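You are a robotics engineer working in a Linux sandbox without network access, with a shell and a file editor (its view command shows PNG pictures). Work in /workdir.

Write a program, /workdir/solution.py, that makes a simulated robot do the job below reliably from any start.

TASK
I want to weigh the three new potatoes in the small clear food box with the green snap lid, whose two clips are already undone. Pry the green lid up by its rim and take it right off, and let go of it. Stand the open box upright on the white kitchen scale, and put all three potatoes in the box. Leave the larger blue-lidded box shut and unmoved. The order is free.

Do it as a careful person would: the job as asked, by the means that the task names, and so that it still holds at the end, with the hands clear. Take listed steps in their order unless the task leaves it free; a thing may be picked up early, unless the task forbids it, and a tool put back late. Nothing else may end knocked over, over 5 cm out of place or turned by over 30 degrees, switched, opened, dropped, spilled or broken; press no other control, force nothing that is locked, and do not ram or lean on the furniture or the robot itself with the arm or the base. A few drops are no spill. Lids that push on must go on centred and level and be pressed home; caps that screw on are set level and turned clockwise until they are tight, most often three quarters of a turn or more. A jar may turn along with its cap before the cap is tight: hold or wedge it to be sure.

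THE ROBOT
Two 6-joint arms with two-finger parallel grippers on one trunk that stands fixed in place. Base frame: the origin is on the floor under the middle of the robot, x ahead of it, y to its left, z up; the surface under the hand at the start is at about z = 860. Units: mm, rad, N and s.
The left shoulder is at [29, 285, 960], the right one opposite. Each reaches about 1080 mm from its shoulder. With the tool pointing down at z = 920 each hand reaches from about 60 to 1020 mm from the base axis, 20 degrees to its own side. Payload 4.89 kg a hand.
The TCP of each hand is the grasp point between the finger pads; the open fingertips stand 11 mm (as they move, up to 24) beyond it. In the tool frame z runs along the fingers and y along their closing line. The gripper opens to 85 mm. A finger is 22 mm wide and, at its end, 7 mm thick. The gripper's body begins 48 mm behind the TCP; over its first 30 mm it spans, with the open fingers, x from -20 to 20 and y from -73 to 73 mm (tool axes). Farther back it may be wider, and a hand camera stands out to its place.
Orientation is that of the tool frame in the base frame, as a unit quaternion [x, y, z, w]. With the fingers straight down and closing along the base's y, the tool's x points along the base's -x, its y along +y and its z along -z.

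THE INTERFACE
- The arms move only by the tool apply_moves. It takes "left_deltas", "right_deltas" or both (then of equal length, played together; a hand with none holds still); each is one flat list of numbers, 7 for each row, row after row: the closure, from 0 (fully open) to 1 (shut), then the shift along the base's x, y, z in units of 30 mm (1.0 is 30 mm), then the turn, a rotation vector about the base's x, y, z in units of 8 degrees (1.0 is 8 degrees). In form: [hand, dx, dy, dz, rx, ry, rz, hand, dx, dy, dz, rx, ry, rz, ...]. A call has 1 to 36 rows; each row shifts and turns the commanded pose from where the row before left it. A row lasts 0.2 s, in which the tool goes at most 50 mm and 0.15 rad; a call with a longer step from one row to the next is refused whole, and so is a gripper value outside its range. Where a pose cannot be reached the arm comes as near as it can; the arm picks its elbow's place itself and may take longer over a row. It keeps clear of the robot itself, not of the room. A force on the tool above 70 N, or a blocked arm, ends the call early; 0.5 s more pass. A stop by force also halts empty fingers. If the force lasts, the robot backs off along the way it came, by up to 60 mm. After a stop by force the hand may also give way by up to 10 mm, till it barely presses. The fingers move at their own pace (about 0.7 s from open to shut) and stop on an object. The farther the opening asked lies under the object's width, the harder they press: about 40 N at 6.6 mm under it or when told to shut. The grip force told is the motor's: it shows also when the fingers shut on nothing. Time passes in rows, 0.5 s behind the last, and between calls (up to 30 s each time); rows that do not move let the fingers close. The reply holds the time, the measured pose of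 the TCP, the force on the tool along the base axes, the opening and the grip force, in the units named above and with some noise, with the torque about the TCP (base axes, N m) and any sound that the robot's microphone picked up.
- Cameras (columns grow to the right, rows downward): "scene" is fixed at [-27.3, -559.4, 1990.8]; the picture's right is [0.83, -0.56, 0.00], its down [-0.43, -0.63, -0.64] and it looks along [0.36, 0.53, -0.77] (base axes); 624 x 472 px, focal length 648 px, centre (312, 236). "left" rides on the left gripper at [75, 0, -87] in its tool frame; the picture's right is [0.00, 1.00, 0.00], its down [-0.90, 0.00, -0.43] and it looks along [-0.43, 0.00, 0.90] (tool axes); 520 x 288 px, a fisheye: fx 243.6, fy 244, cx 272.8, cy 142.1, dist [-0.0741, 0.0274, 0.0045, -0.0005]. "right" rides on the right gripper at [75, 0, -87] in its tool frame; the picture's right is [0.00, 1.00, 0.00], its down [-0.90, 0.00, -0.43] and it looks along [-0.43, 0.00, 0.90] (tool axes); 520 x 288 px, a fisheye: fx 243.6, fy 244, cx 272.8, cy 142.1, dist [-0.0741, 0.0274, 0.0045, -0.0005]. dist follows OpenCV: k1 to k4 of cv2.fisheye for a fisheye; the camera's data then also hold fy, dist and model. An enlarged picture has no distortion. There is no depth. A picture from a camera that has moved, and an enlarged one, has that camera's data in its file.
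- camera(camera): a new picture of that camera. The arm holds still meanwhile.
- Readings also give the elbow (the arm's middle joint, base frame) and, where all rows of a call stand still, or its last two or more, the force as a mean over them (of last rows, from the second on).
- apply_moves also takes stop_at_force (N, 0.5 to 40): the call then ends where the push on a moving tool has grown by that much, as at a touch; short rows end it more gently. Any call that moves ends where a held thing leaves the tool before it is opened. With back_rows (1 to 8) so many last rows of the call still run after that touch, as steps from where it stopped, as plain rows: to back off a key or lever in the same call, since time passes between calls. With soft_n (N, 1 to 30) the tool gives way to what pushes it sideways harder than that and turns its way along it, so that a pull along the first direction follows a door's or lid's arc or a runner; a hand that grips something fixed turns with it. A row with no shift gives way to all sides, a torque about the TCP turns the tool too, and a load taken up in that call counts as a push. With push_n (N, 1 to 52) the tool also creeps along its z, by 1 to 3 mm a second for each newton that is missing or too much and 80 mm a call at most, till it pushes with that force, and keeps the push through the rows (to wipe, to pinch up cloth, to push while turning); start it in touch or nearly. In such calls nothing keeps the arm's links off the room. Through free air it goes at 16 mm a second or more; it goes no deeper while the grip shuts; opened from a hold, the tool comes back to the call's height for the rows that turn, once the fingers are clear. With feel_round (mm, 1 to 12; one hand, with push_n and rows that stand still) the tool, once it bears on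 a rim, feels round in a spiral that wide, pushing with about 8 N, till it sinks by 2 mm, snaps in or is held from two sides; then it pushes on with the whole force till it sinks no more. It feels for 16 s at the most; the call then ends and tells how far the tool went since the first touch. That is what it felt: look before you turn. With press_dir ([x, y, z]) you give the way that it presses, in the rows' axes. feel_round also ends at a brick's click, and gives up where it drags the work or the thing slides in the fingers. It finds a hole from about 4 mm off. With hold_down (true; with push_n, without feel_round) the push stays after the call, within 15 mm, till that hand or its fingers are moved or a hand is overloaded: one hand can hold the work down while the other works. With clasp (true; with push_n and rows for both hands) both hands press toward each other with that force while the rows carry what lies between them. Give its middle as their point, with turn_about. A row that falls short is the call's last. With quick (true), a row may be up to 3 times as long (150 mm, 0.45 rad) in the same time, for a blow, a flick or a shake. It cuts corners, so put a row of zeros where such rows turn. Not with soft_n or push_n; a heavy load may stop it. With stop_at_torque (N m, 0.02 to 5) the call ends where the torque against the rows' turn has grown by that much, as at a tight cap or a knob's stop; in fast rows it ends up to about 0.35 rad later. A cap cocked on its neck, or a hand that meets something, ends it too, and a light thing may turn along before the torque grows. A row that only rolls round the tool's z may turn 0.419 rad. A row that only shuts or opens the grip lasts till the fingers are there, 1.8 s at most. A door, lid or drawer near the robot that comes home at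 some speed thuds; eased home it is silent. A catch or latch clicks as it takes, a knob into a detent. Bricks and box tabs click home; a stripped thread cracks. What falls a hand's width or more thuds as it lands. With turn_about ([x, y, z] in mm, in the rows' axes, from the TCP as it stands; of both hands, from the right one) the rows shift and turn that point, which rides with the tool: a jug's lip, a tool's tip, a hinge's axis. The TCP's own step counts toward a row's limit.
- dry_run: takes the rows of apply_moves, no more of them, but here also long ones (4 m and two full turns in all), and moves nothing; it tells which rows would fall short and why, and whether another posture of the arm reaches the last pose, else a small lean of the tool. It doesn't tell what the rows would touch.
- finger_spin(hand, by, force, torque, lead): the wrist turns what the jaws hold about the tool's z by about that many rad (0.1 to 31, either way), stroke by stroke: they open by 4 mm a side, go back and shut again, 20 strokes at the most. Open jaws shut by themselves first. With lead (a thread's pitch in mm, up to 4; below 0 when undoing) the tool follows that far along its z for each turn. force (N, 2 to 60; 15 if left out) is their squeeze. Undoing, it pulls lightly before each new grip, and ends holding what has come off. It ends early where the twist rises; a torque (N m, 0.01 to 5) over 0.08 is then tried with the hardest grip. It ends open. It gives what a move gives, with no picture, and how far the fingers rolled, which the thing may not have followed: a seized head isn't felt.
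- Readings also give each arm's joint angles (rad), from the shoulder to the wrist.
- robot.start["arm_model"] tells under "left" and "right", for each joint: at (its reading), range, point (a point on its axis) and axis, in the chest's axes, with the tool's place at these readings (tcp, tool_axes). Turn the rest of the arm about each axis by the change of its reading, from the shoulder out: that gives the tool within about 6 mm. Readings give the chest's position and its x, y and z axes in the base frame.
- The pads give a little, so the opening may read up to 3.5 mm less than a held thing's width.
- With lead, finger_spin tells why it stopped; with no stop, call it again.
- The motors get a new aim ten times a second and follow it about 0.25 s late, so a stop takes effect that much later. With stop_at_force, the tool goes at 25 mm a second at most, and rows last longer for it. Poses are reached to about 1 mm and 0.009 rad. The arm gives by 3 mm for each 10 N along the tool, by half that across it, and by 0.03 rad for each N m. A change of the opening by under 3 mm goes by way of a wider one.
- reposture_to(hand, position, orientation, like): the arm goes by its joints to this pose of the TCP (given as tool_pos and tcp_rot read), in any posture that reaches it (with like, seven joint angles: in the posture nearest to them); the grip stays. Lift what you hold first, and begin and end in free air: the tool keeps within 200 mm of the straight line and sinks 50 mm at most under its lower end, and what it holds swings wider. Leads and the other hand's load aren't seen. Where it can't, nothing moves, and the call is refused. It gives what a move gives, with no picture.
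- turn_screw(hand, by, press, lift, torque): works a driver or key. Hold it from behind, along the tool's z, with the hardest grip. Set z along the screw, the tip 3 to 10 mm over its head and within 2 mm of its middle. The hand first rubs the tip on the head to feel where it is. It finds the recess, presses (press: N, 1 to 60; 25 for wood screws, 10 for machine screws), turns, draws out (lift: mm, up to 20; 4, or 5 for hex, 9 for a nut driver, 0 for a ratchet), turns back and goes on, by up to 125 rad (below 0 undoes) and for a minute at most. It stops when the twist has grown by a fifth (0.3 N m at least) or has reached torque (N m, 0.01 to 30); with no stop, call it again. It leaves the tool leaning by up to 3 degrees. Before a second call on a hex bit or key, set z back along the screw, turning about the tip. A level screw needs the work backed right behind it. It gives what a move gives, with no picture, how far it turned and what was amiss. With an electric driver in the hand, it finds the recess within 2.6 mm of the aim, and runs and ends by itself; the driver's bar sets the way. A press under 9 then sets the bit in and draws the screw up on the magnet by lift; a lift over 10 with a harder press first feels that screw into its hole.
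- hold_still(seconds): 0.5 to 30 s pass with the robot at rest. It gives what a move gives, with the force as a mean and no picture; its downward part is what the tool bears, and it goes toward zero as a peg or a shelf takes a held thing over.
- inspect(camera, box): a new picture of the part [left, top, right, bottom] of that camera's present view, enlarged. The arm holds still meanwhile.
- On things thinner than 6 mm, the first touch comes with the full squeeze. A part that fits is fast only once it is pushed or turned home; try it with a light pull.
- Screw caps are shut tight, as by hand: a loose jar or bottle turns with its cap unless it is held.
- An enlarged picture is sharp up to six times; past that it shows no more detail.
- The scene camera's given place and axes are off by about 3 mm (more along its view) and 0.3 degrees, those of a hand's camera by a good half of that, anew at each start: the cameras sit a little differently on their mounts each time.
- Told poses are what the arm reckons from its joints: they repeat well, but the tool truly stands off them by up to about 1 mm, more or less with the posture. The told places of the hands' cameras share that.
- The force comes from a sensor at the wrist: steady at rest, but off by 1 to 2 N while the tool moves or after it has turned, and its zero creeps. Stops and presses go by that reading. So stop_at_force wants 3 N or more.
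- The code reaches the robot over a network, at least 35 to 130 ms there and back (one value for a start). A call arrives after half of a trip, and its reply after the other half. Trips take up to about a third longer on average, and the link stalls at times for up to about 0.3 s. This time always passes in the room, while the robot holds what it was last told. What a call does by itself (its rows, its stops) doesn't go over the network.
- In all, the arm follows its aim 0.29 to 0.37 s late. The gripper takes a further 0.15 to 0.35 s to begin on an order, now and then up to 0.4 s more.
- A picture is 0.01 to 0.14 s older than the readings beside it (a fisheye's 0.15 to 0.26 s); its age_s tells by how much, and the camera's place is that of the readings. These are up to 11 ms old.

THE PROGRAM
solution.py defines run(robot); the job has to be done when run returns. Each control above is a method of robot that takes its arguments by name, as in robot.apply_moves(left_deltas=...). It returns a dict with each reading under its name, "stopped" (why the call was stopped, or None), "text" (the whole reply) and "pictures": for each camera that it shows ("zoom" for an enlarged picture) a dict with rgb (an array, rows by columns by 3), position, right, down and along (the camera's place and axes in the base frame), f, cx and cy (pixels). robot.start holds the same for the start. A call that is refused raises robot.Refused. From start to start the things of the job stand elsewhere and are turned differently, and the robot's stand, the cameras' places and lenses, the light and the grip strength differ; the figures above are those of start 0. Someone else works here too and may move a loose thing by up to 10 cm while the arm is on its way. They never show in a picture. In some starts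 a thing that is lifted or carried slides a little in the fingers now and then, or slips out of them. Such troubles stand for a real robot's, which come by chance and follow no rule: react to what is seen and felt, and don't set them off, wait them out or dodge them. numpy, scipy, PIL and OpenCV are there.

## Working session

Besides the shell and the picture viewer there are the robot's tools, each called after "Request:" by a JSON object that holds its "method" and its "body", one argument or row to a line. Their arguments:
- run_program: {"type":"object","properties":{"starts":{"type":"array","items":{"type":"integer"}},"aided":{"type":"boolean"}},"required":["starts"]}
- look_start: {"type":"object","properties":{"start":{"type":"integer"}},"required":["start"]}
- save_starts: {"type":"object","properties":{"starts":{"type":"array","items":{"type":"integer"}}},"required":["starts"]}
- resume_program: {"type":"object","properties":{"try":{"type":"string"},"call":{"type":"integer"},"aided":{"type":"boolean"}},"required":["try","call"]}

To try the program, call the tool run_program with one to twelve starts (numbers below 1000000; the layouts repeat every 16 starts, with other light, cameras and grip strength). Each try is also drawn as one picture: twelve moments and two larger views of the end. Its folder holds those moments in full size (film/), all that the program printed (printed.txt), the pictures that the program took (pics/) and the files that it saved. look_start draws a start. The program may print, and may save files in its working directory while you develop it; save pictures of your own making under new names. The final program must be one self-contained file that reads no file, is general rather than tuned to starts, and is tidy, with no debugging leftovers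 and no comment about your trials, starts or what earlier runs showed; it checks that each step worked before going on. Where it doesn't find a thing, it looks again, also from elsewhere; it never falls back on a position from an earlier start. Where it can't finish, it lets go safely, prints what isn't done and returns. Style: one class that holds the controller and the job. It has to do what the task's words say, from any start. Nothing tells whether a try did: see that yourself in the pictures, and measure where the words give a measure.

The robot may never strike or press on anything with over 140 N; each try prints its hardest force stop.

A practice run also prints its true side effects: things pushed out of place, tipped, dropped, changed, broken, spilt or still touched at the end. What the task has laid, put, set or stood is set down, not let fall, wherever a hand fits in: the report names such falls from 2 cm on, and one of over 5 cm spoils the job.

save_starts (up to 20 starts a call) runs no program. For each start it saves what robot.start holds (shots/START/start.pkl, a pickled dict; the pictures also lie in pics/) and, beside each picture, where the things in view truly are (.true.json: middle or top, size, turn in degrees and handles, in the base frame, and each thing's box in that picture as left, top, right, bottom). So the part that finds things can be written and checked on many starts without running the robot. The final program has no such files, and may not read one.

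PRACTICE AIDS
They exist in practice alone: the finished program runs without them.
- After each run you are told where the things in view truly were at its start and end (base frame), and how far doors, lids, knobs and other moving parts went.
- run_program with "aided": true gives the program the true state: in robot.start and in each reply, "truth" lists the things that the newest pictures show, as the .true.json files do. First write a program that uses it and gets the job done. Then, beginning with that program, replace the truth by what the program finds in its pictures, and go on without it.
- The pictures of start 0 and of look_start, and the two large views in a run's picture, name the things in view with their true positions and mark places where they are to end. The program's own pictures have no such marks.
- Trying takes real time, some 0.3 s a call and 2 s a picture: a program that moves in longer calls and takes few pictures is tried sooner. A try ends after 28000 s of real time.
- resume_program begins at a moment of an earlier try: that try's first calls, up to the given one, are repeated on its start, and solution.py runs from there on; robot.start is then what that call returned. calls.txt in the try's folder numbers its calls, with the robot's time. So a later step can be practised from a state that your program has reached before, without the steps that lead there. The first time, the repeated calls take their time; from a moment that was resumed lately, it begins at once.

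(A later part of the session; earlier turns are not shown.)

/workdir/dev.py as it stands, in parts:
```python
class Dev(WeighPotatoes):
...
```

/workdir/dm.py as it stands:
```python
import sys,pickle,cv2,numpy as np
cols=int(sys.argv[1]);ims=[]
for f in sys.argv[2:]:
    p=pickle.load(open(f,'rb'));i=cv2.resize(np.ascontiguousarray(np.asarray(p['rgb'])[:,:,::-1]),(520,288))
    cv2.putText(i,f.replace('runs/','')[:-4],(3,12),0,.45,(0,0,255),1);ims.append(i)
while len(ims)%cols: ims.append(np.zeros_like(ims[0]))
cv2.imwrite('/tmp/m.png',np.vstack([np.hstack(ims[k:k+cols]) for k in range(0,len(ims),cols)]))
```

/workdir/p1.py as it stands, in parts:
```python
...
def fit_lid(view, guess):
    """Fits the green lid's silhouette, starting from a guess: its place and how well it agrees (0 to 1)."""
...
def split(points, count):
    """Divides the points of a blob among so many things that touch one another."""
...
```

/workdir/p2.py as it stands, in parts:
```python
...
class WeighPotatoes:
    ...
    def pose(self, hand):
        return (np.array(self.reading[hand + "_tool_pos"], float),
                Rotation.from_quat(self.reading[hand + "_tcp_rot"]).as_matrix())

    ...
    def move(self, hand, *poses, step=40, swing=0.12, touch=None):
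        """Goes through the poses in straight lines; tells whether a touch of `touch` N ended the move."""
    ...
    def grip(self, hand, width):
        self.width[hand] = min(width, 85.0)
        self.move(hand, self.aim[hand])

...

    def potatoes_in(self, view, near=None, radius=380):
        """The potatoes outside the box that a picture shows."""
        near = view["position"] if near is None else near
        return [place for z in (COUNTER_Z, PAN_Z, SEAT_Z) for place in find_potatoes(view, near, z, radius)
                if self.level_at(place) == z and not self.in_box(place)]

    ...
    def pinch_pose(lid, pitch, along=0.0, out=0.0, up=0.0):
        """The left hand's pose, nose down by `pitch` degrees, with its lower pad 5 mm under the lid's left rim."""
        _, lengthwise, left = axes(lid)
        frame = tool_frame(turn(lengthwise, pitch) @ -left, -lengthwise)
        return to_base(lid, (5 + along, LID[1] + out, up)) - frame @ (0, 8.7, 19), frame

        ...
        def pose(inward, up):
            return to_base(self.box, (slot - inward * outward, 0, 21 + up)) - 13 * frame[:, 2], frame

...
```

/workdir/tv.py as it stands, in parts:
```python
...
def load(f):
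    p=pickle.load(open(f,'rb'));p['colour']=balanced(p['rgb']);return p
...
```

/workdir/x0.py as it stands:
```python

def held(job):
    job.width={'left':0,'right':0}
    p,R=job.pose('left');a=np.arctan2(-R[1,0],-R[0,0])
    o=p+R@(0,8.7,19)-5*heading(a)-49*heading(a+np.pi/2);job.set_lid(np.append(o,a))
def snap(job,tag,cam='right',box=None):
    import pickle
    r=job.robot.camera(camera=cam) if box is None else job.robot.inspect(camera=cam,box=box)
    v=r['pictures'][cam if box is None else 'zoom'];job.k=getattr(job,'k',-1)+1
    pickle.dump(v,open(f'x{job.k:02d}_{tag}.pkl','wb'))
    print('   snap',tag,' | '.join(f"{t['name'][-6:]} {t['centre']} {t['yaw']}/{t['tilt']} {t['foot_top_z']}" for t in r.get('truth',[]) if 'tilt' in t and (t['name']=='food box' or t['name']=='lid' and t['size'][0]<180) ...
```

Request:
{"method": "run_program", "body": {
  "starts": [24,100009,200010,300011,400012,500015,600001,700008]
}}

```text
start 24: the program ran to its end; ended at 243 s after 130 calls; force stops 0; side effects: none; picture: runs/027_start24/film.png
truly, at the start (base frame, mm): food box middle [400.0, -100.0, 954.0], turned 180.0 degrees; kitchen scale pan top [588.0, 145.0, 878.0], turned -90.0 degrees; new potato middle [242.0, -27.0, 877.0], turned 144.0 degrees; new potato middle [236.0, 165.0, 877.0], turned -40.0 degrees; new potato middle [383.0, 230.0, 876.0], turned -104.0 degrees; lid middle [400.0, -100.0, 983.0], turned 180.0 degrees; green-lidded food box clip middle [302.0, -100.0, 989.0], turned to 100.0 degrees (shut 0.0, open 100.0); green-lidded food box clip middle [498.0, -100.0, 989.0], turned to 100.0 degrees (shut 0.0, open 100.0); lid middle [400.0, -100.0, 919.0], turned 180.0 degrees; sandwich box clip middle [305.0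, -100.0, 912.0], turned to 0.0 degrees (shut 0.0, open 100.0); sandwich box clip middle [495.0, -100.0, 912.0], turned to 0.0 degrees (shut 0.0, open 100.0); sandwich box middle [400.0, -100.0, 890.0], turned 180.0 degrees; measuring jug middle [535.0, -295.0, 932.0], turned -90.0 degrees
truly, at the end (base frame, mm): food box middle [589.0, 146.0, 908.0], turned -179.0 degrees; kitchen scale pan top [588.0, 145.0, 878.0], turned -90.0 degrees; new potato middle [587.0, 146.0, 899.0], turned 96.0 degrees; food box top [589.0, 146.0, 882.0], turned -179.0 degrees; new potato middle [543.0, 147.0, 899.0], turned -83.0 degrees; new potato middle [635.0, 149.0, 898.0], turned 85.0 degrees; kitchen scale tare button middle [484.0, 90.0, 879.0], slid to -0.0 (shut 0.0, open 2.0); sandwich box clip middle [305.0, -100.0, 912.0], turned to 0.0 degrees (shut 0.0, open 100.0); lid middle [400.0, -100.0, 919.0], turned 180.0 degrees; green-lidded food box clip middle [465.0, 293.0, 874.0], turned to 99.5 degrees (shut 0.0, open 100.0); lid middle [396.0, 363.0, 868.0], turned 135.0 degrees; small plate middle [547.0, -500.0, 876.0], turned -160.0 degrees; sandwich box middle [400.0, -100.0, 890.0], turned 180.0 degrees; small plate middle [548.0, -500.0, 870.0], turned 180.0 degrees; kitchen scale middle [570.0, 145.0, 869.0], turned -90.0 degrees; sandwich box clip middle [495.0, -100.0, 912.0], turned to 0.0 degrees (shut 0.0, open 100.0)
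truly, parts that move: green-lidded food box clip turns from 0 (shut) to 100 (open) degrees: 100 at the start, 99.9 to 100 on the way, 99.9 at the end; green-lidded food box clip turns from 0 (shut) to 100 (open) degrees: 100 at the start, 99.9 to 100 on the way, 99.9 at the end; sandwich box clip turns from 0 (shut) to 100 (open) degrees: 0 at the start, 0 to 0 on the way, 0 at the end; sandwich box clip turns from 0 (shut) to 100 (open) degrees: 0 at the start, 0 to 0 on the way, 0 at the end; kitchen scale tare button slides from 0 (shut) to 2 (open) mm: -0 at the start, -0 to -0 on the way, -0 at the end; toaster browning dial turns from 0 (shut) to 250 (open) degrees: 100 at the start, 100 to 100 on the way, 100 at the end; toaster lever slides from 0 (shut) to 76 (open) mm: -0 at the start, -0 to -0 on the way, -0 at the end; green-lidded food box clip turns from 0 (shut) to 100 (open) degrees: 99.9 at the start, 99.9 to 99.9 on the way, 99.9 at the end
Done: the lid is off, and the box stands on the scale with the three potatoes in it.

start 100009: the program ran to its end; ended at 517 s after 318 calls; force stops 0; side effects: none; picture: runs/027_start100009/film.png
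truly, at the start (base frame, mm): food box middle [500.0, -200.0, 954.0], turned 180.0 degrees; kitchen scale pan top [688.0, 45.0, 878.0], turned -90.0 degrees; new potato middle [472.0, -64.0, 877.0], turned 135.0 degrees; new potato middle [401.0, 296.0, 877.0], turned -163.0 degrees; new potato middle [343.0, 198.0, 876.0], turned -5.0 degrees; lid middle [500.0, -200.0, 983.0], turned 180.0 degrees; green-lidded food box clip middle [598.0, -200.0, 989.0], turned to 100.0 degrees (shut 0.0, open 100.0); green-lidded food box clip middle [402.0, -200.0, 989.0], turned to 100.0 degrees (shut 0.0, open 100.0); lid middle [500.0, -200.0, 919.0], turned 180.0 degrees; sandwich box clip middle [405.0, -200.0, 912.0], turned to 0.0 degrees (shut 0.0, open 100.0); sandwich box middle [500.0, -200.0, 890.0], turned 180.0 degrees; measuring jug middle [635.0, -395.0, 932.0], turned -90.0 degrees; toaster browning dial middle [701.0, -260.0, 898.0], turned to 100.0 degrees (shut 0.0, open 250.0); toaster lever middle [811.0, -230.0, 986.0], slid to -0.0 (shut 0.0, open 76.0); kitchen scale tare button middle [584.0, -10.0, 879.0], slid to -0.0 (shut 0.0, open 2.0); rice jar lid middle [835.0, -75.0, 1002.0], turned 180.0 degrees
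truly, at the end (base frame, mm): food box middle [511.0, -192.0, 954.0], turned 176.0 degrees; kitchen scale pan top [688.0, 45.0, 878.0], turned -90.0 degrees; new potato middle [472.0, -64.0, 877.0], turned 135.0 degrees; new potato middle [401.0, 296.0, 877.0], turned -163.0 degrees; new potato middle [343.0, 198.0, 876.0], turned -5.0 degrees; lid middle [511.0, -192.0, 983.0], turned 176.0 degrees; kitchen scale tare button middle [584.0, -10.0, 879.0], slid to -0.0 (shut 0.0, open 2.0); green-lidded food box clip middle [609.0, -199.0, 988.0], turned to 98.6 degrees (shut 0.0, open 100.0); green-lidded food box clip middle [413.0, -185.0, 988.0], turned to 98.4 degrees (shut 0.0, open 100.0); lid middle [502.0, -200.0, 919.0], turned 180.0 degrees; kitchen scale middle [670.0, 45.0, 869.0], turned -90.0 degrees; sandwich box middle [502.0, -200.0, 890.0], turned 180.0 degrees; sandwich box clip middle [406.0, -200.0, 912.0], turned to 0.0 degrees (shut 0.0, open 100.0); rice jar lid middle [835.0, -75.0, 1002.0], turned 180.0 degrees; rice jar middle [835.0, -75.0, 925.0], turned -90.0 degrees; toaster browning dial middle [701.0, -260.0, 898.0], turned to 100.0 degrees (shut 0.0, open 250.0)
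truly, parts that move: green-lidded food box clip turns from 0 (shut) to 100 (open) degrees: 100 at the start, 100 to 100 on the way, 100 at the end; green-lidded food box clip turns from 0 (shut) to 100 (open) degrees: 100 at the start, 100 to 100 on the way, 100 at the end; sandwich box clip turns from 0 (shut) to 100 (open) degrees: 0 at the start, 0 to 0 on the way, 0 at the end; toaster browning dial turns from 0 (shut) to 250 (open) degrees: 100 at the start, 100 to 100 on the way, 100 at the end; toaster lever slides from 0 (shut) to 76 (open) mm: -0 at the start, -0 to -0 on the way, -0 at the end; kitchen scale tare button slides from 0 (shut) to 2 (open) mm: -0 at the start, -0 to -0 on the way, -0 at the end; sandwich box clip turns from 0 (shut) to 100 (open) degrees: 0 at the start, 0 to 0 on the way, 0 at the end; sandwich box clip turns from 0 (shut) to 100 (open) degrees: 0 at the start, 0 to 0 on the way, 0 at the end
Setback: the box is no longer where it was seen
Setback: the lid is still caught on the box
Setback: stopped in row 3 (left hand): the held thing left the tool; the commanded pose is now the measured one
Setback: stopped in row 1 (left hand): the held thing left the tool; the commanded pose is now the measured one
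Setback: the box is no longer where it was seen
Setback: the lid is still caught on the box
Setback: the box is no longer where it was seen
Setback: the lid is still caught on the box
Not done: taking the lid off; standing the box on the scale; putting all three potatoes in the box

start 200010: the program ran to its end; ended at 245 s after 130 calls; force stops 0; side effects: none; picture: runs/027_start200010/film.png
truly, at the start (base frame, mm): food box middle [500.0, -150.0, 954.0], turned 180.0 degrees; kitchen scale pan top [688.0, 95.0, 878.0], turned -90.0 degrees; new potato middle [362.0, -73.0, 877.0], turned -169.0 degrees; food box top [500.0, -150.0, 928.0], turned 180.0 degrees; new potato middle [393.0, 218.0, 877.0], turned -146.0 degrees; new potato middle [509.0, 74.0, 876.0], turned -83.0 degrees; lid middle [500.0, -150.0, 983.0], turned 180.0 degrees; green-lidded food box clip middle [598.0, -150.0, 989.0], turned to 100.0 degrees (shut 0.0, open 100.0); green-lidded food box clip middle [402.0, -150.0, 989.0], turned to 100.0 degrees (shut 0.0, open 100.0); measuring jug middle [635.0, -345.0, 932.0], turned -90.0 degrees; lid middle [500.0, -150.0, 919.0], turned 180.0 degrees; sandwich box clip middle [405.0, -150.0, 912.0], turned to 0.0 degrees (shut 0.0, open 100.0); sandwich box middle [500.0, -150.0, 890.0], turned 180.0 degrees; toaster browning dial middle [701.0, -210.0, 898.0], turned to 100.0 degrees (shut 0.0, open 250.0); toaster lever middle [811.0, -180.0, 986.0], slid to -0.0 (shut 0.0, open 76.0); mug middle [810.0, -325.0, 907.0], turned 0.0 degrees
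truly, at the end (base frame, mm): food box middle [688.0, 91.0, 908.0], turned -179.0 degrees; kitchen scale pan top [688.0, 95.0, 878.0], turned -90.0 degrees; new potato middle [684.0, 98.0, 899.0], turned 89.0 degrees; food box top [688.0, 91.0, 882.0], turned -179.0 degrees; new potato middle [644.0, 88.0, 899.0], turned 101.0 degrees; new potato middle [735.0, 90.0, 898.0], turned -92.0 degrees; kitchen scale tare button middle [584.0, 40.0, 879.0], slid to -0.0 (shut 0.0, open 2.0); sandwich box clip middle [405.0, -150.0, 912.0], turned to 0.0 degrees (shut 0.0, open 100.0); lid middle [500.0, -150.0, 919.0], turned 180.0 degrees; green-lidded food box clip middle [537.0, 271.0, 874.0], turned to 99.6 degrees (shut 0.0, open 100.0); lid middle [453.0, 320.0, 868.0], turned 150.0 degrees; sandwich box middle [500.0, -150.0, 890.0], turned 180.0 degrees; kitchen scale middle [670.0, 95.0, 869.0], turned -90.0 degrees; green-lidded food box clip middle [368.0, 369.0, 874.0], turned to 99.6 degrees (shut 0.0, open 100.0); measuring jug middle [635.0, -345.0, 932.0], turned -90.0 degrees
truly, parts that move: green-lidded food box clip turns from 0 (shut) to 100 (open) degrees: 100 at the start, 100 to 100 on the way, 100 at the end; green-lidded food box clip turns from 0 (shut) to 100 (open) degrees: 100 at the start, 100 to 100 on the way, 100 at the end; sandwich box clip turns from 0 (shut) to 100 (open) degrees: 0 at the start, 0 to 0 on the way, 0 at the end; toaster browning dial turns from 0 (shut) to 250 (open) degrees: 100 at the start, 100 to 100 on the way, 100 at the end; toaster lever slides from 0 (shut) to 76 (open) mm: -0 at the start, -0 to -0 on the way, -0 at the end; kitchen scale tare button slides from 0 (shut) to 2 (open) mm: -0 at the start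, -0 to -0 on the way, -0 at the end; sandwich box clip turns from 0 (shut) to 100 (open) degrees: 0 at the start, 0 to 0 on the way, 0 at the end; sandwich box clip turns from 0 (shut) to 100 (open) degrees: 0 at the start, 0 to 0 on the way, 0 at the end
Done: the lid is off, and the box stands on the scale with the three potatoes in it.

start 300011: the program ran to its end; ended at 243 s after 131 calls; force stops 0; side effects: none; picture: runs/027_start300011/film.png
truly, at the start (base frame, mm): food box middle [400.0, -150.0, 954.0], turned -180.0 degrees; kitchen scale pan top [588.0, 95.0, 878.0], turned -90.0 degrees; new potato middle [389.0, 175.0, 877.0], turned -30.0 degrees; food box top [400.0, -150.0, 928.0], turned -180.0 degrees; new potato middle [283.0, 346.0, 877.0], turned 65.0 degrees; new potato middle [301.0, 47.0, 876.0], turned -21.0 degrees; lid middle [400.0, -150.0, 983.0], turned -180.0 degrees; green-lidded food box clip middle [302.0, -150.0, 989.0], turned to 100.0 degrees (shut 0.0, open 100.0); green-lidded food box clip middle [498.0, -150.0, 989.0], turned to 100.0 degrees (shut 0.0, open 100.0); lid middle [400.0, -150.0, 919.0], turned -180.0 degrees; sandwich box clip middle [305.0, -150.0, 912.0], turned to 0.0 degrees (shut 0.0, open 100.0); sandwich box middle [400.0, -150.0, 890.0], turned -180.0 degrees; kitchen scale tare button middle [484.0, 40.0, 879.0], slid to -0.0 (shut 0.0, open 2.0); slice of bread middle [580.0, 316.0, 873.0]; kitchen scale middle [570.0, 95.0, 869.0], turned -90.0 degrees; bread plate middle [580.0, 315.0, 870.0], turned 180.0 degrees
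truly, at the end (base frame, mm): food box middle [591.0, 94.0, 908.0], turned -179.0 degrees; kitchen scale pan top [588.0, 95.0, 878.0], turned -90.0 degrees; new potato middle [635.0, 95.0, 899.0], turned -125.0 degrees; food box top [591.0, 94.0, 882.0], turned -179.0 degrees; new potato middle [596.0, 101.0, 901.0], turned -84.0 degrees; new potato middle [551.0, 95.0, 898.0], turned -147.0 degrees; green-lidded food box clip middle [361.0, 96.0, 874.0], turned to 99.6 degrees (shut 0.0, open 100.0); lid middle [291.0, 165.0, 868.0], turned 135.0 degrees; green-lidded food box clip middle [222.0, 234.0, 874.0], turned to 99.6 degrees (shut 0.0, open 100.0); kitchen scale tare button middle [484.0, 40.0, 879.0], slid to -0.0 (shut 0.0, open 2.0); sandwich box clip middle [305.0, -150.0, 912.0], turned to 0.0 degrees (shut 0.0, open 100.0); lid middle [400.0, -150.0, 919.0], turned -180.0 degrees; measuring jug middle [535.0, -345.0, 932.0], turned -90.0 degrees; small plate middle [547.0, -550.0, 876.0], turned -160.0 degrees; sandwich box middle [400.0, -150.0, 890.0], turned -180.0 degrees; small plate middle [548.0, -550.0, 870.0], turned 180.0 degrees
truly, parts that move: green-lidded food box clip turns from 0 (shut) to 100 (open) degrees: 100 at the start, 100 to 100 on the way, 100 at the end; green-lidded food box clip turns from 0 (shut) to 100 (open) degrees: 100 at the start, 100 to 100 on the way, 100 at the end; sandwich box clip turns from 0 (shut) to 100 (open) degrees: 0 at the start, 0 to 0 on the way, 0 at the end; kitchen scale tare button slides from 0 (shut) to 2 (open) mm: -0 at the start, -0 to -0 on the way, -0 at the end; toaster browning dial turns from 0 (shut) to 250 (open) degrees: 100 at the start, 100 to 100 on the way, 100 at the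 end; toaster lever slides from 0 (shut) to 76 (open) mm: -0 at the start, -0 to -0 on the way, -0 at the end; sandwich box clip turns from 0 (shut) to 100 (open) degrees: 0 at the start, 0 to 0 on the way, 0 at the end; sandwich box clip turns from 0 (shut) to 100 (open) degrees: 0 at the start, 0 to 0 on the way, 0 at the end
Done: the lid is off, and the box stands on the scale with the three potatoes in it.

start 400012: the program ran to its end; ended at 238 s after 130 calls; force stops 0; side effects: none; picture: runs/027_start400012/film.png
truly, at the start (base frame, mm): food box middle [500.0, -150.0, 954.0], turned 180.0 degrees; kitchen scale pan top [688.0, 95.0, 878.0], turned -90.0 degrees; new potato middle [481.0, 28.0, 877.0], turned 97.0 degrees; food box top [500.0, -150.0, 928.0], turned 180.0 degrees; new potato middle [343.0, -78.0, 877.0], turned 127.0 degrees; new potato middle [478.0, 276.0, 876.0], turned -56.0 degrees; lid middle [500.0, -150.0, 983.0], turned 180.0 degrees; green-lidded food box clip middle [598.0, -150.0, 989.0], turned to 100.0 degrees (shut 0.0, open 100.0); green-lidded food box clip middle [402.0, -150.0, 989.0], turned to 100.0 degrees (shut 0.0, open 100.0); lid middle [500.0, -150.0, 919.0], turned 180.0 degrees; sandwich box clip middle [595.0, -150.0, 912.0], turned to 0.0 degrees (shut 0.0, open 100.0); sandwich box clip middle [405.0, -150.0, 912.0], turned to 0.0 degrees (shut 0.0, open 100.0); measuring jug middle [635.0, -345.0, 932.0], turned -90.0 degrees; sandwich box middle [500.0, -150.0, 890.0], turned 180.0 degrees; toaster browning dial middle [701.0, -210.0, 898.0], turned to 100.0 degrees (shut 0.0, open 250.0); toaster lever middle [811.0, -180.0, 986.0], slid to -0.0 (shut 0.0, open 76.0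)
truly, at the end (base frame, mm): food box middle [692.0, 98.0, 908.0], turned 180.0 degrees; kitchen scale pan top [688.0, 95.0, 878.0], turned -90.0 degrees; new potato middle [740.0, 102.0, 899.0], turned -75.0 degrees; food box top [692.0, 98.0, 882.0], turned 180.0 degrees; new potato middle [693.0, 95.0, 899.0], turned 91.0 degrees; new potato middle [646.0, 94.0, 898.0], turned -93.0 degrees; kitchen scale tare button middle [584.0, 40.0, 879.0], slid to -0.0 (shut 0.0, open 2.0); green-lidded food box clip middle [393.0, 304.0, 874.0], turned to 99.6 degrees (shut 0.0, open 100.0); sandwich box clip middle [405.0, -150.0, 912.0], turned to 0.0 degrees (shut 0.0, open 100.0); lid middle [500.0, -150.0, 919.0], turned 180.0 degrees; sandwich box middle [500.0, -150.0, 890.0], turned 180.0 degrees; kitchen scale middle [670.0, 95.0, 869.0], turned -90.0 degrees; lid middle [392.0, 402.0, 868.0], turned 90.0 degrees; measuring jug middle [635.0, -345.0, 932.0], turned -90.0 degrees
truly, parts that move: green-lidded food box clip turns from 0 (shut) to 100 (open) degrees: 100 at the start, 100 to 100 on the way, 100 at the end; green-lidded food box clip turns from 0 (shut) to 100 (open) degrees: 100 at the start, 100 to 100 on the way, 100 at the end; sandwich box clip turns from 0 (shut) to 100 (open) degrees: 0 at the start, 0 to 0 on the way, 0 at the end; sandwich box clip turns from 0 (shut) to 100 (open) degrees: 0 at the start, 0 to 0 on the way, 0 at the end; toaster browning dial turns from 0 (shut) to 250 (open) degrees: 100 at the start, 100 to 100 on the way, 100 at the end; toaster lever slides from 0 (shut) to 76 (open) mm: -0 at the start, -0 to -0 on the way, -0 at the end; kitchen scale tare button slides from 0 (shut) to 2 (open) mm: -0 at the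 start, -0 to -0 on the way, -0 at the end; green-lidded food box clip turns from 0 (shut) to 100 (open) degrees: 100 at the start, 99.9 to 100 on the way, 99.9 at the end
Done: the lid is off, and the box stands on the scale with the three potatoes in it.

start 500015: the program ran to its end; ended at 278 s after 147 calls; force stops 0; side effects: none; picture: runs/027_start500015/film.png
truly, at the start (base frame, mm): food box middle [400.0, -150.0, 954.0], turned 180.0 degrees; kitchen scale pan top [588.0, 95.0, 878.0], turned -90.0 degrees; new potato middle [234.0, 120.0, 877.0], turned -77.0 degrees; food box top [400.0, -150.0, 928.0], turned 180.0 degrees; new potato middle [350.0, 335.0, 877.0], turned -103.0 degrees; new potato middle [372.0, 200.0, 876.0], turned 96.0 degrees; lid middle [400.0, -150.0, 983.0], turned 180.0 degrees; green-lidded food box clip middle [302.0, -150.0, 989.0], turned to 100.0 degrees (shut 0.0, open 100.0); green-lidded food box clip middle [498.0, -150.0, 989.0], turned to 100.0 degrees (shut 0.0, open 100.0); slice of bread middle [580.0, 316.0, 873.0]; bread plate middle [580.0, 315.0, 870.0], turned 180.0 degrees; lid middle [400.0, -150.0, 919.0], turned 180.0 degrees; dishcloth middle [534.0, 480.0, 863.0], its own corners [[481.0, 536.0, 861.0], [479.0, 531.0, 863.0], [482.0, 530.0, 865.0], [485.0, 534.0, 866.0]], 27% lying open; kitchen scale middle [570.0, 95.0, 869.0], turned -90.0 degrees; sandwich box clip middle [305.0, -150.0, 912.0], turned to 0.0 degrees (shut 0.0, open 100.0); sandwich box clip middle [495.0, -150.0, 912.0], turned to 0.0 degrees (shut 0.0, open 100.0)
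truly, at the end (base frame, mm): food box middle [588.0, 95.0, 908.0], turned 180.0 degrees; kitchen scale pan top [588.0, 95.0, 878.0], turned -90.0 degrees; new potato middle [594.0, 92.0, 899.0], turned 146.0 degrees; food box top [588.0, 95.0, 882.0], turned 180.0 degrees; new potato middle [548.0, 95.0, 899.0], turned 97.0 degrees; new potato middle [636.0, 95.0, 898.0], turned -71.0 degrees; lid middle [337.0, 111.0, 868.0], turned 135.0 degrees; green-lidded food box clip middle [268.0, 181.0, 874.0], turned to 99.6 degrees (shut 0.0, open 100.0); green-lidded food box clip middle [406.0, 42.0, 874.0], turned to 99.6 degrees (shut 0.0, open 100.0); kitchen scale tare button middle [484.0, 40.0, 879.0], slid to -0.0 (shut 0.0, open 2.0); sandwich box clip middle [305.0, -150.0, 912.0], turned to 0.0 degrees (shut 0.0, open 100.0); lid middle [400.0, -150.0, 919.0], turned 180.0 degrees; measuring jug middle [535.0, -345.0, 932.0], turned -90.0 degrees; small plate middle [547.0, -550.0, 876.0], turned -160.0 degrees; sandwich box middle [400.0, -150.0, 890.0], turned 180.0 degrees; small plate middle [548.0, -550.0, 870.0], turned 180.0 degrees
truly, parts that move: green-lidded food box clip turns from 0 (shut) to 100 (open) degrees: 100 at the start, 100 to 100 on the way, 100 at the end; green-lidded food box clip turns from 0 (shut) to 100 (open) degrees: 100 at the start, 100 to 100 on the way, 100 at the end; sandwich box clip turns from 0 (shut) to 100 (open) degrees: 0 at the start, 0 to 0 on the way, 0 at the end; sandwich box clip turns from 0 (shut) to 100 (open) degrees: 0 at the start, 0 to 0 on the way, 0 at the end; kitchen scale tare button slides from 0 (shut) to 2 (open) mm: -0 at the start, -0 to -0 on the way, -0 at the end; toaster browning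 dial turns from 0 (shut) to 250 (open) degrees: 100 at the start, 100 to 100 on the way, 100 at the end; green-lidded food box clip turns from 0 (shut) to 100 (open) degrees: 100 at the start, 99.9 to 100 on the way, 99.9 at the end; green-lidded food box clip turns from 0 (shut) to 100 (open) degrees: 100 at the start, 99.9 to 100 on the way, 99.9 at the end
Done: the lid is off, and the box stands on the scale with the three potatoes in it.

start 600001: the program ran to its end; ended at 232 s after 130 calls; force stops 0; side effects: none; picture: runs/027_start600001/film.png
truly, at the start (base frame, mm): food box middle [411.0, -178.0, 954.0], turned 173.0 degrees; kitchen scale pan top [588.0, 45.0, 878.0], turned -90.0 degrees; new potato middle [252.0, -100.0, 877.0], turned -18.0 degrees; new potato middle [294.0, 227.0, 877.0], turned 71.0 degrees; new potato middle [292.0, -3.0, 876.0], turned -159.0 degrees; green-lidded food box clip middle [313.0, -166.0, 989.0], turned to 100.0 degrees (shut 0.0, open 100.0); lid middle [411.0, -178.0, 983.0], turned 173.0 degrees; green-lidded food box clip middle [508.0, -190.0, 989.0], turned to 99.9 degrees (shut 0.0, open 100.0); lid middle [402.0, -200.0, 919.0], turned 180.0 degrees; sandwich box clip middle [307.0, -199.0, 912.0], turned to 0.0 degrees (shut 0.0, open 100.0); sandwich box middle [402.0, -200.0, 890.0], turned 180.0 degrees; sandwich box clip middle [497.0, -200.0, 912.0], turned to 0.0 degrees (shut 0.0, open 100.0); measuring jug middle [535.0, -395.0, 932.0], turned -90.0 degrees; kitchen scale tare button middle [484.0, -10.0, 879.0], slid to -0.0 (shut 0.0, open 2.0); toaster browning dial middle [601.0, -260.0, 898.0], turned to 100.0 degrees (shut 0.0, open 250.0); kitchen scale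 middle [570.0, 45.0, 869.0], turned -90.0 degrees
truly, at the end (base frame, mm): food box middle [593.0, 44.0, 908.0], turned -180.0 degrees; kitchen scale pan top [588.0, 45.0, 878.0], turned -90.0 degrees; new potato middle [604.0, 45.0, 899.0], turned -83.0 degrees; food box top [593.0, 44.0, 882.0], turned -180.0 degrees; new potato middle [565.0, 42.0, 898.0], turned -85.0 degrees; new potato middle [643.0, 43.0, 898.0], turned 85.0 degrees; lid middle [327.0, 92.0, 868.0], turned 150.0 degrees; green-lidded food box clip middle [412.0, 44.0, 874.0], turned to 99.6 degrees (shut 0.0, open 100.0); green-lidded food box clip middle [242.0, 141.0, 874.0], turned to 99.6 degrees (shut 0.0, open 100.0); kitchen scale tare button middle [484.0, -10.0, 879.0], slid to -0.0 (shut 0.0, open 2.0); sandwich box clip middle [307.0, -199.0, 912.0], turned to 0.0 degrees (shut 0.0, open 100.0); lid middle [402.0, -200.0, 919.0], turned 180.0 degrees; measuring jug middle [535.0, -395.0, 932.0], turned -90.0 degrees; small plate middle [547.0, -600.0, 876.0], turned -160.0 degrees; sandwich box middle [402.0, -200.0, 890.0], turned 180.0 degrees; small plate middle [548.0, -600.0, 870.0], turned 180.0 degrees
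truly, parts that move: green-lidded food box clip turns from 0 (shut) to 100 (open) degrees: 100 at the start, 100 to 100 on the way, 100 at the end; green-lidded food box clip turns from 0 (shut) to 100 (open) degrees: 99.9 at the start, 99.8 to 99.9 on the way, 99.8 at the end; sandwich box clip turns from 0 (shut) to 100 (open) degrees: 0 at the start, 0 to 0 on the way, 0 at the end; sandwich box clip turns from 0 (shut) to 100 (open) degrees: 0 at the start, 0 to 0 on the way, 0 at the end; kitchen scale tare button slides from 0 (shut) to 2 (open) mm: -0 at the start, -0 to -0 on the way, -0 at the end; toaster browning dial turns from 0 (shut) to 250 (open) degrees: 100 at the start, 100 to 100 on the way, 100 at the end; toaster lever slides from 0 (shut) to 76 (open) mm: -0 at the start, -0 to -0 on the way, -0 at the end; green-lidded food box clip turns from 0 (shut) to 100 (open) degrees: 100 at the start, 99.9 to 100 on the way, 99.9 at the end
Done: the lid is off, and the box stands on the scale with the three potatoes in it.

start 700008: the program ran to its end; ended at 242 s after 128 calls; force stops 0; side effects: none; picture: runs/027_start700008/film.png
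truly, at the start (base frame, mm): food box middle [400.0, -100.0, 954.0], turned 180.0 degrees; kitchen scale pan top [588.0, 145.0, 878.0], turned -90.0 degrees; new potato middle [242.0, -27.0, 877.0], turned 144.0 degrees; new potato middle [236.0, 165.0, 877.0], turned -40.0 degrees; new potato middle [383.0, 230.0, 876.0], turned -104.0 degrees; lid middle [400.0, -100.0, 983.0], turned 180.0 degrees; green-lidded food box clip middle [302.0, -100.0, 989.0], turned to 100.0 degrees (shut 0.0, open 100.0); green-lidded food box clip middle [498.0, -100.0, 989.0], turned to 100.0 degrees (shut 0.0, open 100.0); lid middle [400.0, -100.0, 919.0], turned 180.0 degrees; kitchen scale tare button middle [484.0, 90.0, 879.0], slid to -0.0 (shut 0.0, open 2.0); sandwich box clip middle [305.0, -100.0, 912.0], turned to 0.0 degrees (shut 0.0, open 100.0); kitchen scale middle [570.0, 145.0, 869.0], turned -90.0 degrees; sandwich box middle [400.0, -100.0, 890.0], turned 180.0 degrees; slice of bread middle [580.0, 366.0, 873.0]; bread plate middle [580.0, 365.0, 870.0], turned 180.0 degrees; rice jar lid middle [735.0, 25.0, 1002.0], turned 180.0 degrees
truly, at the end (base frame, mm): food box middle [594.0, 146.0, 908.0], turned 179.0 degrees; kitchen scale pan top [588.0, 145.0, 878.0], turned -90.0 degrees; new potato middle [588.0, 142.0, 899.0], turned 103.0 degrees; food box top [594.0, 146.0, 882.0], turned 179.0 degrees; new potato middle [545.0, 147.0, 898.0], turned -89.0 degrees; new potato middle [641.0, 147.0, 898.0], turned 80.0 degrees; kitchen scale tare button middle [484.0, 90.0, 879.0], slid to -0.0 (shut 0.0, open 2.0); sandwich box clip middle [305.0, -100.0, 912.0], turned to 0.0 degrees (shut 0.0, open 100.0); lid middle [400.0, -100.0, 919.0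], turned 180.0 degrees; green-lidded food box clip middle [465.0, 290.0, 874.0], turned to 99.5 degrees (shut 0.0, open 100.0); lid middle [395.0, 359.0, 868.0], turned 135.0 degrees; small plate middle [547.0, -500.0, 876.0], turned -160.0 degrees; sandwich box middle [400.0, -100.0, 890.0], turned 180.0 degrees; small plate middle [548.0, -500.0, 870.0], turned 180.0 degrees; kitchen scale middle [570.0, 145.0, 869.0], turned -90.0 degrees; green-lidded food box clip middle [326.0, 429.0, 874.0], turned to 99.5 degrees (shut 0.0, open 100.0)
truly, parts that move: green-lidded food box clip turns from 0 (shut) to 100 (open) degrees: 100 at the start, 100 to 100 on the way, 100 at the end; green-lidded food box clip turns from 0 (shut) to 100 (open) degrees: 100 at the start, 100 to 100 on the way, 100 at the end; kitchen scale tare button slides from 0 (shut) to 2 (open) mm: -0 at the start, -0 to -0 on the way, -0 at the end; sandwich box clip turns from 0 (shut) to 100 (open) degrees: 0 at the start, 0 to 0 on the way, 0 at the end; toaster browning dial turns from 0 (shut) to 250 (open) degrees: 100 at the start, 100 to 100 on the way, 100 at the end; toaster lever slides from 0 (shut) to 76 (open) mm: -0 at the start, -0 to -0 on the way, -0 at the end; sandwich box clip turns from 0 (shut) to 100 (open) degrees: 0 at the start, 0 to 0 on the way, 0 at the end; sandwich box clip turns from 0 (shut) to 100 (open) degrees: 0 at the start, 0 to 0 on the way, 0 at the end
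Done: the lid is off, and the box stands on the scale with the three potatoes in it.
```

```bash
cd /workdir && grep -E "steady_box|pinch_rim|pry|>>>|fit_lid" runs/027_start100009/log.txt | cut -c1-100 | sed 's/ mv / /; s/  */ /g' | sed -n 1,88p; echo; grep -E "look|potatoes_in" runs/027_start500015/log.txt | tail -32 | sed 's/  */ /g; s/potatoes_in//' | paste -sd' '
```

```text
 fit_lid ([502,-196,975,-0] 0.97)
 fit_lid ([501,-197,975,-0] 0.98)
15 steady_box repo r 396,-197,1094 F -6.6,-1.7,-3.2 w 85.1 
 look 4 steady_box
 fit_lid ([501,-202,975,-0] 0.97)
18 steady_box r 395,-197,946 F -6.6,-2.0,-2.7 w 85.1 
 look 5 steady_box
 fit_lid ([499,-201,975,0] 0.94)
19 steady_box r 396,-197,1094 F -6.9,-2.3,-3.1 w 85.1 
 look 6 steady_box
 fit_lid ([501,-203,975,-1] 0.97)
22 steady_box r 395,-197,946 F -6.9,-2.6,-2.9 w 85.1 
 look 7 steady_box
 fit_lid ([500,-203,975,-0] 0.95)
24 steady_box r 396,-197,1095 F -6.9,-2.2,-3.3 w 85.1 
 look 8 steady_box
 fit_lid ([501,-202,975,-0] 0.97)
26 steady_box r 395,-197,947 F -6.9,-2.0,-2.7 w 85.1 
 look 9 steady_box
 fit_lid ([500,-202,975,0] 0.95)
28 steady_box r 396,-196,1095 F -6.7,-2.3,-2.9 w 85.1 
>>> Setback: the box is no longer where it was seen
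 fit_lid ([503,-196,975,1] 0.94)
 fit_lid ([502,-197,975,-0] 0.98)
53 steady_box repo r 397,-197,1094 F -6.4,-1.9,-2.9 w 85.1 
 look 14 steady_box
 fit_lid ([501,-202,975,-0] 0.97)
55 steady_box r 396,-197,946 F -6.9,-2.4,-2.4 w 85.1 
 look 15 steady_box
 fit_lid ([500,-202,975,0] 0.95)
57 steady_box r 396,-196,1094 F -6.9,-1.7,-3.5 w 85.1 
 look 16 steady_box
 fit_lid ([501,-202,975,-0] 0.97)
60 steady_box r 396,-196,947 F -6.7,-2.5,-2.5 w 85.1 
 look 17 steady_box
 fit_lid ([500,-200,975,2] 0.94)
63 steady_box r 461,-198,946 F 0.2,0.2,-0.1 w 85.1 
65 steady_box r 462,-197,946 F 0.4,-0.3,-0.4 w 77.7 RF 0.4,-0.3,-0.4 
 look 18 steady_box
 fit_lid ([502,-200,975,-1] 0.99)
68 pinch_rim l 542,-4.0,1129 F 0.2,-0.9,2.1 w 85.1 RF 0.1,-0.2,0.2 
70 pinch_rim repo l 507,-105,1094 F -0.7,-0.5,3.0 w 85.1 RF 0.4,-0.1,0.0 
72 pinch_rim l 507,-106,991 F -1.3,-0.7,3.6 w 31.4 RF -0.3,0.3,0.6 
74 pinch_rim l 507,-129,987 F -1.0,0.1,2.7 w 31.4 RF -0.1,0.3,0.2 
75 pinch_rim l 508,-135,986 F -0.4,0.0,2.9 w 31.4 RF 0.3,0.3,0.0 
76 pinch_rim l 508,-137,986 F -0.4,-0.3,2.4 w 31.4 RF 0.1,-0.2,-0.1 
77 pinch_rim l 508,-139,987 F -0.1,0.7,2.9 w 31.4 RF 0.1,-0.4,0.1 
78 pinch_rim l 508,-140,987 F -0.3,3.5,3.4 w 31.4 RF 0.1,-2.6,-0.1 
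79 pinch_rim l 507,-134,987 F 0.0,-0.9,2.6 w 31.4 RF -0.1,0.1,-0.3 
80 pinch_rim l 507,-133,987 F 0.5,-0.5,4.0 w 17.8 RF 0.3,0.8,-0.3 
82 pry l 508,-134,992 F -0.9,1.0,1.0 w 17.8 RF 0.3,-1.0,0.4 pop 
82 pry l 508,-133,991 F -0.4,1.5,2.7 w 17.8 RF 0.6,-1.5,0.1 
84 pry l 508,-131,985 F 0.7,-0.1,0.9 w 18.1 RF -1.3,-0.3,1.6 
86 pry l 507,-126,985 F -0.4,-11.0,3.7 w 16.6 RF 0.6,10.3,1.9 
88 pry l 507,-131,985 F -0.1,2.1,3.5 w 16.6 RF 0.2,-1.2,2.1 
89 pry l 507,-130,984 F -0.4,0.6,3.8 w 16.6 RF -0.1,-0.4,4.4 
90 pry l 507,-126,984 F 0.1,-11.0,4.1 w 16.6 RF -0.1,10.2,4.4 
91 pry l 507,-131,984 F -0.8,1.6,3.8 w 16.6 RF 0.2,-1.0,3.9 
93 pry l 508,-133,989 F -1.3,1.4,6.3 w 17.0 RF 0.6,-0.5,0.3 
>>> Setback: the lid is still caught on the box
 fit_lid ([505,-194,975,0] 0.94)
 fit_lid ([504,-195,975,-1] 0.98)
132 steady_box repo r 399,-193,1094 F 0.8,0.2,-0.2 w 85.1 
 look 23 steady_box
 fit_lid ([503,-200,975,-1] 0.96)
135 steady_box r 398,-194,946 F 0.0,0.7,0.1 w 85.1 
 look 24 steady_box
 fit_lid ([502,-199,975,-1] 0.94)
137 steady_box r 399,-194,1095 F 0.3,0.5,-0.1 w 85.1 
 look 25 steady_box
 fit_lid ([503,-200,975,-1] 0.97)
140 steady_box r 399,-194,947 F 0.2,0.1,0.2 w 85.1 
 look 26 steady_box
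 fit_lid ([501,-197,975,1] 0.93)
143 steady_box r 464,-195,946 F 0.0,0.7,-0.5 w 85.1 
145 steady_box r 463,-195,946 F 0.1,0.4,-0.5 w 77.7 RF 0.1,0.4,-0.5 
 look 27 steady_box
 fit_lid ([504,-198,975,-1] 0.98)
148 pinch_rim l 548,-1.1,1129 F -0.1,0.5,2.4 w 31.4 RF -0.5,-0.6,-0.1 
151 pinch_rim repo l 511,-103,1094 F -0.3,0.4,2.7 w 31.4 RF 0.3,0.5,-0.3 
152 pinch_rim l 510,-105,991 F -0.6,-0.4,3.2 w 31.4 RF -0.8,0.4,0.4 
154 pinch_rim l 511,-128,987 F -0.1,0.7,2.6 w 31.4 RF 0.3,0.4,-0.4 
155 pinch_rim l 510,-133,987 F -0.7,0.1,2.6 w 31.4 RF 0.3,0.6,-0.6 
156 pinch_rim l 511,-135,987 F 0.4,0.6,2.6 w 31.4 RF 0.3,0.5,0.0 
157 pinch_rim l 510,-137,987 F -0.8,1.0,3.1 w 31.4 RF 0.1,0.6,-0.4 
158 pinch_rim l 511,-138,987 F -0.3,3.5,3.2 w 31.8 RF 0.2,-2.4,-0.4 
159 pinch_rim l 511,-132,987 F 0.1,-0.9,2.9 w 31.4 RF 0.4,0.1,-0.1 
160 pinch_rim l 511,-132,987 F -0.2,-0.9,3.1 w 17.8 RF 0.3,0.2,-0.1 

 look 16 sight_potato   ([372,198,860,-80])  look 17 sight_potato   ([372,198,860,-87])  look 18 find_open_box  look 19 find_open_box  look 20 find_scale  look 21 carry_box  look 22 carry_box  look 23 carry_box  look 24 find_open_box  look 25 find_scale  look 26 sight_potato   ([348,337,860,75])  look 27 sight_potato   ([349,334,860,71])  look 28 sight_potato   ([349,334,860,70])  look 29 find_open_box  look 30 find_open_box  look 31 find_scale  look 32 sight_potato   ([232,119,860,-84])  look 33 sight_potato   ([233,118,860,-90])  look 34 sight_potato   ([232,118,860,87])  look 35 find_open_box  look 36 find_open_box  look 37 find_scale  look 38 survey_potatoes   ()
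```

```bash
cd /workdir && grep -E " (79|80|81|82)\.[0-9] s" runs/027_start100009/calls.txt; grep -E "pry|>>>" runs/027_start100009/log.txt | cut -c1-100 | sed 's/ mv / /; s/  */ /g' | sed -n 12,36p; python3 - <<'E'
import glob,re,numpy as np
from p1 import *
from tv import load
B={0:(500,-100),1:(411,-178),2:(450,-200),3:(500,-100),4:(500,-100),5:(400,-150),6:(500,-150),7:(500,-100),8:(400,-100),9:(500,-200),10:(500,-150),11:(400,-150),12:(500,-150),13:(500,-200),14:(500,-200),15:(400,-150)}
E=[]
for d in sorted(glob.glob('runs/02[457]*')):
    k=int(d.split('start')[1])%16;t=np.array([*B[k],975,np.radians(-7)*(k==1)])
    E.append([(fit_lid(load(glob.glob(f'{d}/d0{i}*')[0]),t)[0]-t)[[0,1,3]]*(1,1,57.3) for i in(1,3,4,5)])
E=np.array(E);np.set_printoptions(precision=2,suppress=True);print(E.mean(0).T,E.std(0).T,np.corrcoef(E[:,:,1].T),sep='\n')
for w in((1,0,0,0),(.5,0,.5,0),(.5,0,0,.5),(.4,0,.3,.3),(0,0,0,1)):e=E.transpose(0,2,1)@w;print(w,e.mean(0),e.std(0),abs(e).max(0))
E
```

```text
52 80.1 s apply_moves
53 81.6 s apply_moves
54 82.5 s apply_moves
162 pry l 510,-132,992 F -1.2,0.4,2.1 w 17.8 RF -0.1,0.3,0.4 
163 pry l 511,-132,994 F -1.2,1.1,0.0 w 17.8 RF 0.5,0.2,1.6 
164 pry l 511,-132,996 F 0.7,2.5,-3.3 w 17.8 RF -0.8,-1.5,3.8 
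165 pry l 511,-133,998 F 0.2,3.0,-4.5 w 17.8 RF -0.5,-2.3,5.1 
166 pry l 510,-131,992 F 1.1,3.1,4.0 w 17.0 RF -1.2,-3.8,0.0 
168 pry l 510,-128,985 F 2.2,3.3,2.2 w 16.6 RF -1.8,-2.9,0.7 
169 pry l 510,-124,985 F 0.5,-8.5,2.9 w 16.6 RF -0.1,7.8,-0.2 
171 pry l 511,-128,985 F 0.8,2.6,2.9 w 16.6 RF -1.4,-2.0,0.1 
172 pry l 510,-128,984 F 2.0,2.7,2.1 w 16.6 RF -1.8,-2.6,0.9 
173 pry l 510,-121,985 F -0.8,-0.8,3.6 w 0.0 RF 0.0,0.5,-1.0 and): the held thing left the tool;
>>> Setback: stopped in row 3 (left hand): the held thing left the tool; the commanded pose is now t
237 pry l 512,-131,992 F -0.6,0.4,0.0 w 17.8 RF 0.8,-0.3,0.4 
238 pry l 513,-131,993 F -0.6,-0.1,-1.6 w 17.8 RF 0.6,0.3,2.8 
239 pry l 512,-131,996 F 0.1,3.0,-2.7 w 17.8 RF -0.3,-2.1,3.6 
240 pry l 513,-132,998 F -1.2,2.6,-3.7 w 17.8 RF 0.3,-3.2,4.7 
242 pry l 513,-130,993 F 0.8,2.4,7.2 w 17.0 RF 0.0,-4.1,0.6 
244 pry l 512,-127,986 F 0.2,2.3,5.8 w 16.6 RF 0.9,-2.9,-0.2 
245 pry l 512,-122,986 F -1.0,-7.4,4.6 w 16.6 RF 0.6,6.1,1.4 
246 pry l 512,-126,986 F -0.4,3.7,4.5 w 16.6 RF 0.0,-2.9,0.9 
247 pry l 513,-126,984 F -0.7,6.0,3.1 w 0.0 RF 0.5,-5.5,1.4 
248 pry l 513,-126,984 F -0.6,1.3,3.8 w 0.0 RF -0.4,-0.6,0.6 and): the held thing left the tool;
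>>> Setback: stopped in row 1 (left hand): the held thing left the tool; the commanded pose is now t
>>> Setback: the box is no longer where it was seen
355 pry l 516,-131,992 F -0.2,0.7,1.6 w 17.8 RF -0.9,-0.4,-0.3 
356 pry l 516,-131,994 F -1.2,-0.4,-0.5 w 17.8 RF -0.1,0.6,1.7 
[[ 0.26 -1.32  1.21  1.46]
 [ 0.11 -1.18  0.24  0.59]
 [-0.15 -0.26 -0.26 -0.05]]
[[2.06 1.28 2.77 2.21]
 [1.44 3.2  1.65 1.48]
 [0.18 0.74 0.2  0.41]]
[[ 1.    0.07 -0.26 -0.26]
 [ 0.07  1.    0.05  0.01]
 [-0.26  0.05  1.    0.94]
 [-0.26  0.01  0.94  1.  ]]
(1, 0, 0, 0) [ 0.26  0.11 -0.15] [2.06 1.44 0.18] [4.06 2.91 0.53]
(0.5, 0, 0.5, 0) [ 0.74  0.18 -0.2 ] [2.15 0.94 0.15] [6.61 1.76 0.44]
(0.5, 0, 0, 0.5) [ 0.86  0.35 -0.1 ] [1.64 0.89 0.18] [4.08 1.81 0.48]
(0.4, 0, 0.3, 0.3) [ 0.91  0.29 -0.15] [1.87 0.95 0.12] [5.47 2.02 0.32]
(0, 0, 0, 1) [ 1.46  0.59 -0.05] [2.21 1.48 0.41] [6.04 3.79 1.03]
```

```bash
cd /workdir && cat > x1.py <<'E'
def experiment(job):
    held(job);P=lambda *a,**k:job.pinch_pose(job.lid,*a,**k);B=[130,0,440,200]
    def tq(): print('   tq',job.reading['left_wrist_torque'],job.reading['right_wrist_torque'],np.degrees(Rotation.from_matrix(job.pose('left')[1]@job.aim['left'][1].T).as_rotvec()),file=Dev.logf)
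    tq();job.move('left',P(12.9,up=4.5),step=1.5);tq();snap(job,'pop','left',box=B)
    job.move('left',P(10,up=4),step=3,swing=.06)
    job.move('left',P(-7,up=4),step=3,swing=.06);tq();snap(job,'m7','left',box=B)
    job.grip('right',85);tq();snap(job,'free','left',box=B)
    job.move('left',P(-7,up=4,out=8),step=3,swing=.06);tq();snap(job,'out8','left',box=B)
E
cat p1.py p2.py dev.py x0.py x1.py > solution.py
```

```text
(no output)
```

Request:
{"method": "resume_program", "body": {
  "try": "027_start100009",
  "call": 52,
  "aided": true
}}

```text
start 100009: the program ran to its end; ended at 87 s after 9 calls; force stops 0; side effects: food box is still touched; food box/cap is still touched; picture: runs/028_start100009/film.png
truly, at the start (base frame, mm): food box middle [500.0, -200.0, 954.0], turned 180.0 degrees; kitchen scale pan top [688.0, 45.0, 878.0], turned -90.0 degrees; new potato middle [472.0, -64.0, 877.0], turned 135.0 degrees; new potato middle [401.0, 296.0, 877.0], turned -163.0 degrees; new potato middle [343.0, 198.0, 876.0], turned -5.0 degrees; lid middle [500.0, -200.0, 983.0], turned 180.0 degrees; green-lidded food box clip middle [598.0, -200.0, 989.0], turned to 100.0 degrees (shut 0.0, open 100.0); green-lidded food box clip middle [402.0, -200.0, 989.0], turned to 100.0 degrees (shut 0.0, open 100.0); lid middle [500.0, -200.0, 919.0], turned 180.0 degrees; sandwich box clip middle [405.0, -200.0, 912.0], turned to 0.0 degrees (shut 0.0, open 100.0); sandwich box middle [500.0, -200.0, 890.0], turned 180.0 degrees; measuring jug middle [635.0, -395.0, 932.0], turned -90.0 degrees; toaster browning dial middle [701.0, -260.0, 898.0], turned to 100.0 degrees (shut 0.0, open 250.0); toaster lever middle [811.0, -230.0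, 986.0], slid to -0.0 (shut 0.0, open 76.0); kitchen scale tare button middle [584.0, -10.0, 879.0], slid to -0.0 (shut 0.0, open 2.0); rice jar lid middle [835.0, -75.0, 1002.0], turned 180.0 degrees
truly, at the end (base frame, mm): food box middle [502.0, -192.0, 956.0], turned 180.0 degrees; kitchen scale pan top [688.0, 45.0, 878.0], turned -90.0 degrees; new potato middle [472.0, -64.0, 877.0], turned 135.0 degrees; food box top [502.0, -192.0, 929.0], turned 180.0 degrees; new potato middle [401.0, 296.0, 877.0], turned -163.0 degrees; new potato middle [343.0, 198.0, 876.0], turned -5.0 degrees; lid middle [500.0, -200.0, 919.0], turned 180.0 degrees; lid middle [502.0, -192.0, 986.0], turned 180.0 degrees; sandwich box clip middle [405.0, -200.0, 912.0], turned to 0.0 degrees (shut 0.0, open 100.0); green-lidded food box clip middle [404.0, -191.0, 991.0], turned to 99.8 degrees (shut 0.0, open 100.0); sandwich box middle [500.0, -200.0, 890.0], turned 180.0 degrees; green-lidded food box clip middle [600.0, -193.0, 991.0], turned to 99.8 degrees (shut 0.0, open 100.0); kitchen scale tare button middle [584.0, -10.0, 879.0], slid to -0.0 (shut 0.0, open 2.0); toaster browning dial middle [701.0, -260.0, 898.0], turned to 100.0 degrees (shut 0.0, open 250.0); measuring jug middle [635.0, -395.0, 932.0], turned -90.0 degrees; kitchen scale middle [670.0, 45.0, 869.0], turned -90.0 degrees
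truly, parts that move: green-lidded food box clip turns from 0 (shut) to 100 (open) degrees: 100 at the start, 100 to 100 on the way, 100 at the end; green-lidded food box clip turns from 0 (shut) to 100 (open) degrees: 100 at the start, 100 to 100 on the way, 100 at the end; sandwich box clip turns from 0 (shut) to 100 (open) degrees: 0 at the start, 0 to 0 on the way, 0 at the end; toaster browning dial turns from 0 (shut) to 250 (open) degrees: 100 at the start, 100 to 100 on the way, 100 at the end; toaster lever slides from 0 (shut) to 76 (open) mm: -0 at the start, -0 to -0 on the way, -0 at the end; kitchen scale tare button slides from 0 (shut) to 2 (open) mm: -0 at the start, -0 to -0 on the way, -0 at the end; tea drawer slides from 0 (shut) to 420 (open) mm: 0 at the start, 0 to 0 on the way, 0 at the end; green-lidded food box clip turns from 0 (shut) to 100 (open) degrees: 100 at the start, 100 to 100 on the way, 100 at the end
```

```bash
cd /workdir && cut -c1-150 runs/028*/log.txt; python3 dm.py 2 runs/028*/x*.pkl
```

```text
   tq [0.53, 0.07, -0.16] [-0.03, -0.07, -0.04] [0. 0. 0.]
82 experiment mv l 508,-134,992 F -0.9,1.0,1.0 w 17.8 RF 0.3,-1.0,0.4 pop  
   tq [0.46, 0.01, -0.01] [0.04, 0.0, -0.01] [ 0.17 -0.2  -0.11]
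   snap pop od box [502.0, -198.0, 954.0] 179.0/0 [924.0, 985.0] | lid [502.0, -198.0, 986.0] 179.0/2 [975.0, 996.0]
83 experiment mv l 508,-134,990 F -0.5,0.4,2.4 w 17.8 RF 0.1,-0.2,0.1   
84 experiment mv l 508,-131,984 F -0.4,-0.7,3.5 w 16.6 RF -0.6,0.8,0.8   
   tq [0.66, 0.04, -0.03] [0.05, -0.06, 0.04] [-0.06  0.06 -0.09]
   snap m7 od box [502.0, -198.0, 955.0] 179.0/0 [924.0, 985.0] | lid [502.0, -198.0, 985.0] 179.0/2 [974.0, 995.0]
86 experiment mv r 462,-197,946 F -0.2,0.3,0.3 w 85.1    
   tq [0.62, 0.05, -0.13] [-0.03, 0.03, -0.05] [-0.06 -0.02 -0.  ]
   snap free od box [502.0, -198.0, 955.0] 180.0/1 [924.0, 986.0] | lid [502.0, -198.0, 986.0] 179.0/3 [975.0, 996.0]
87 experiment mv l 507,-124,985 F -0.9,-4.5,3.9 w 16.6    
   tq [0.61, 0.09, 0.18] [-0.05, 0.01, -0.07] [-0.29  0.    0.32]
   snap out8 od box [502.0, -192.0, 955.0] 180.0/0 [925.0, 986.0] | lid [502.0, -192.0, 986.0] 180.0/2 [975.0, 996.0]
```

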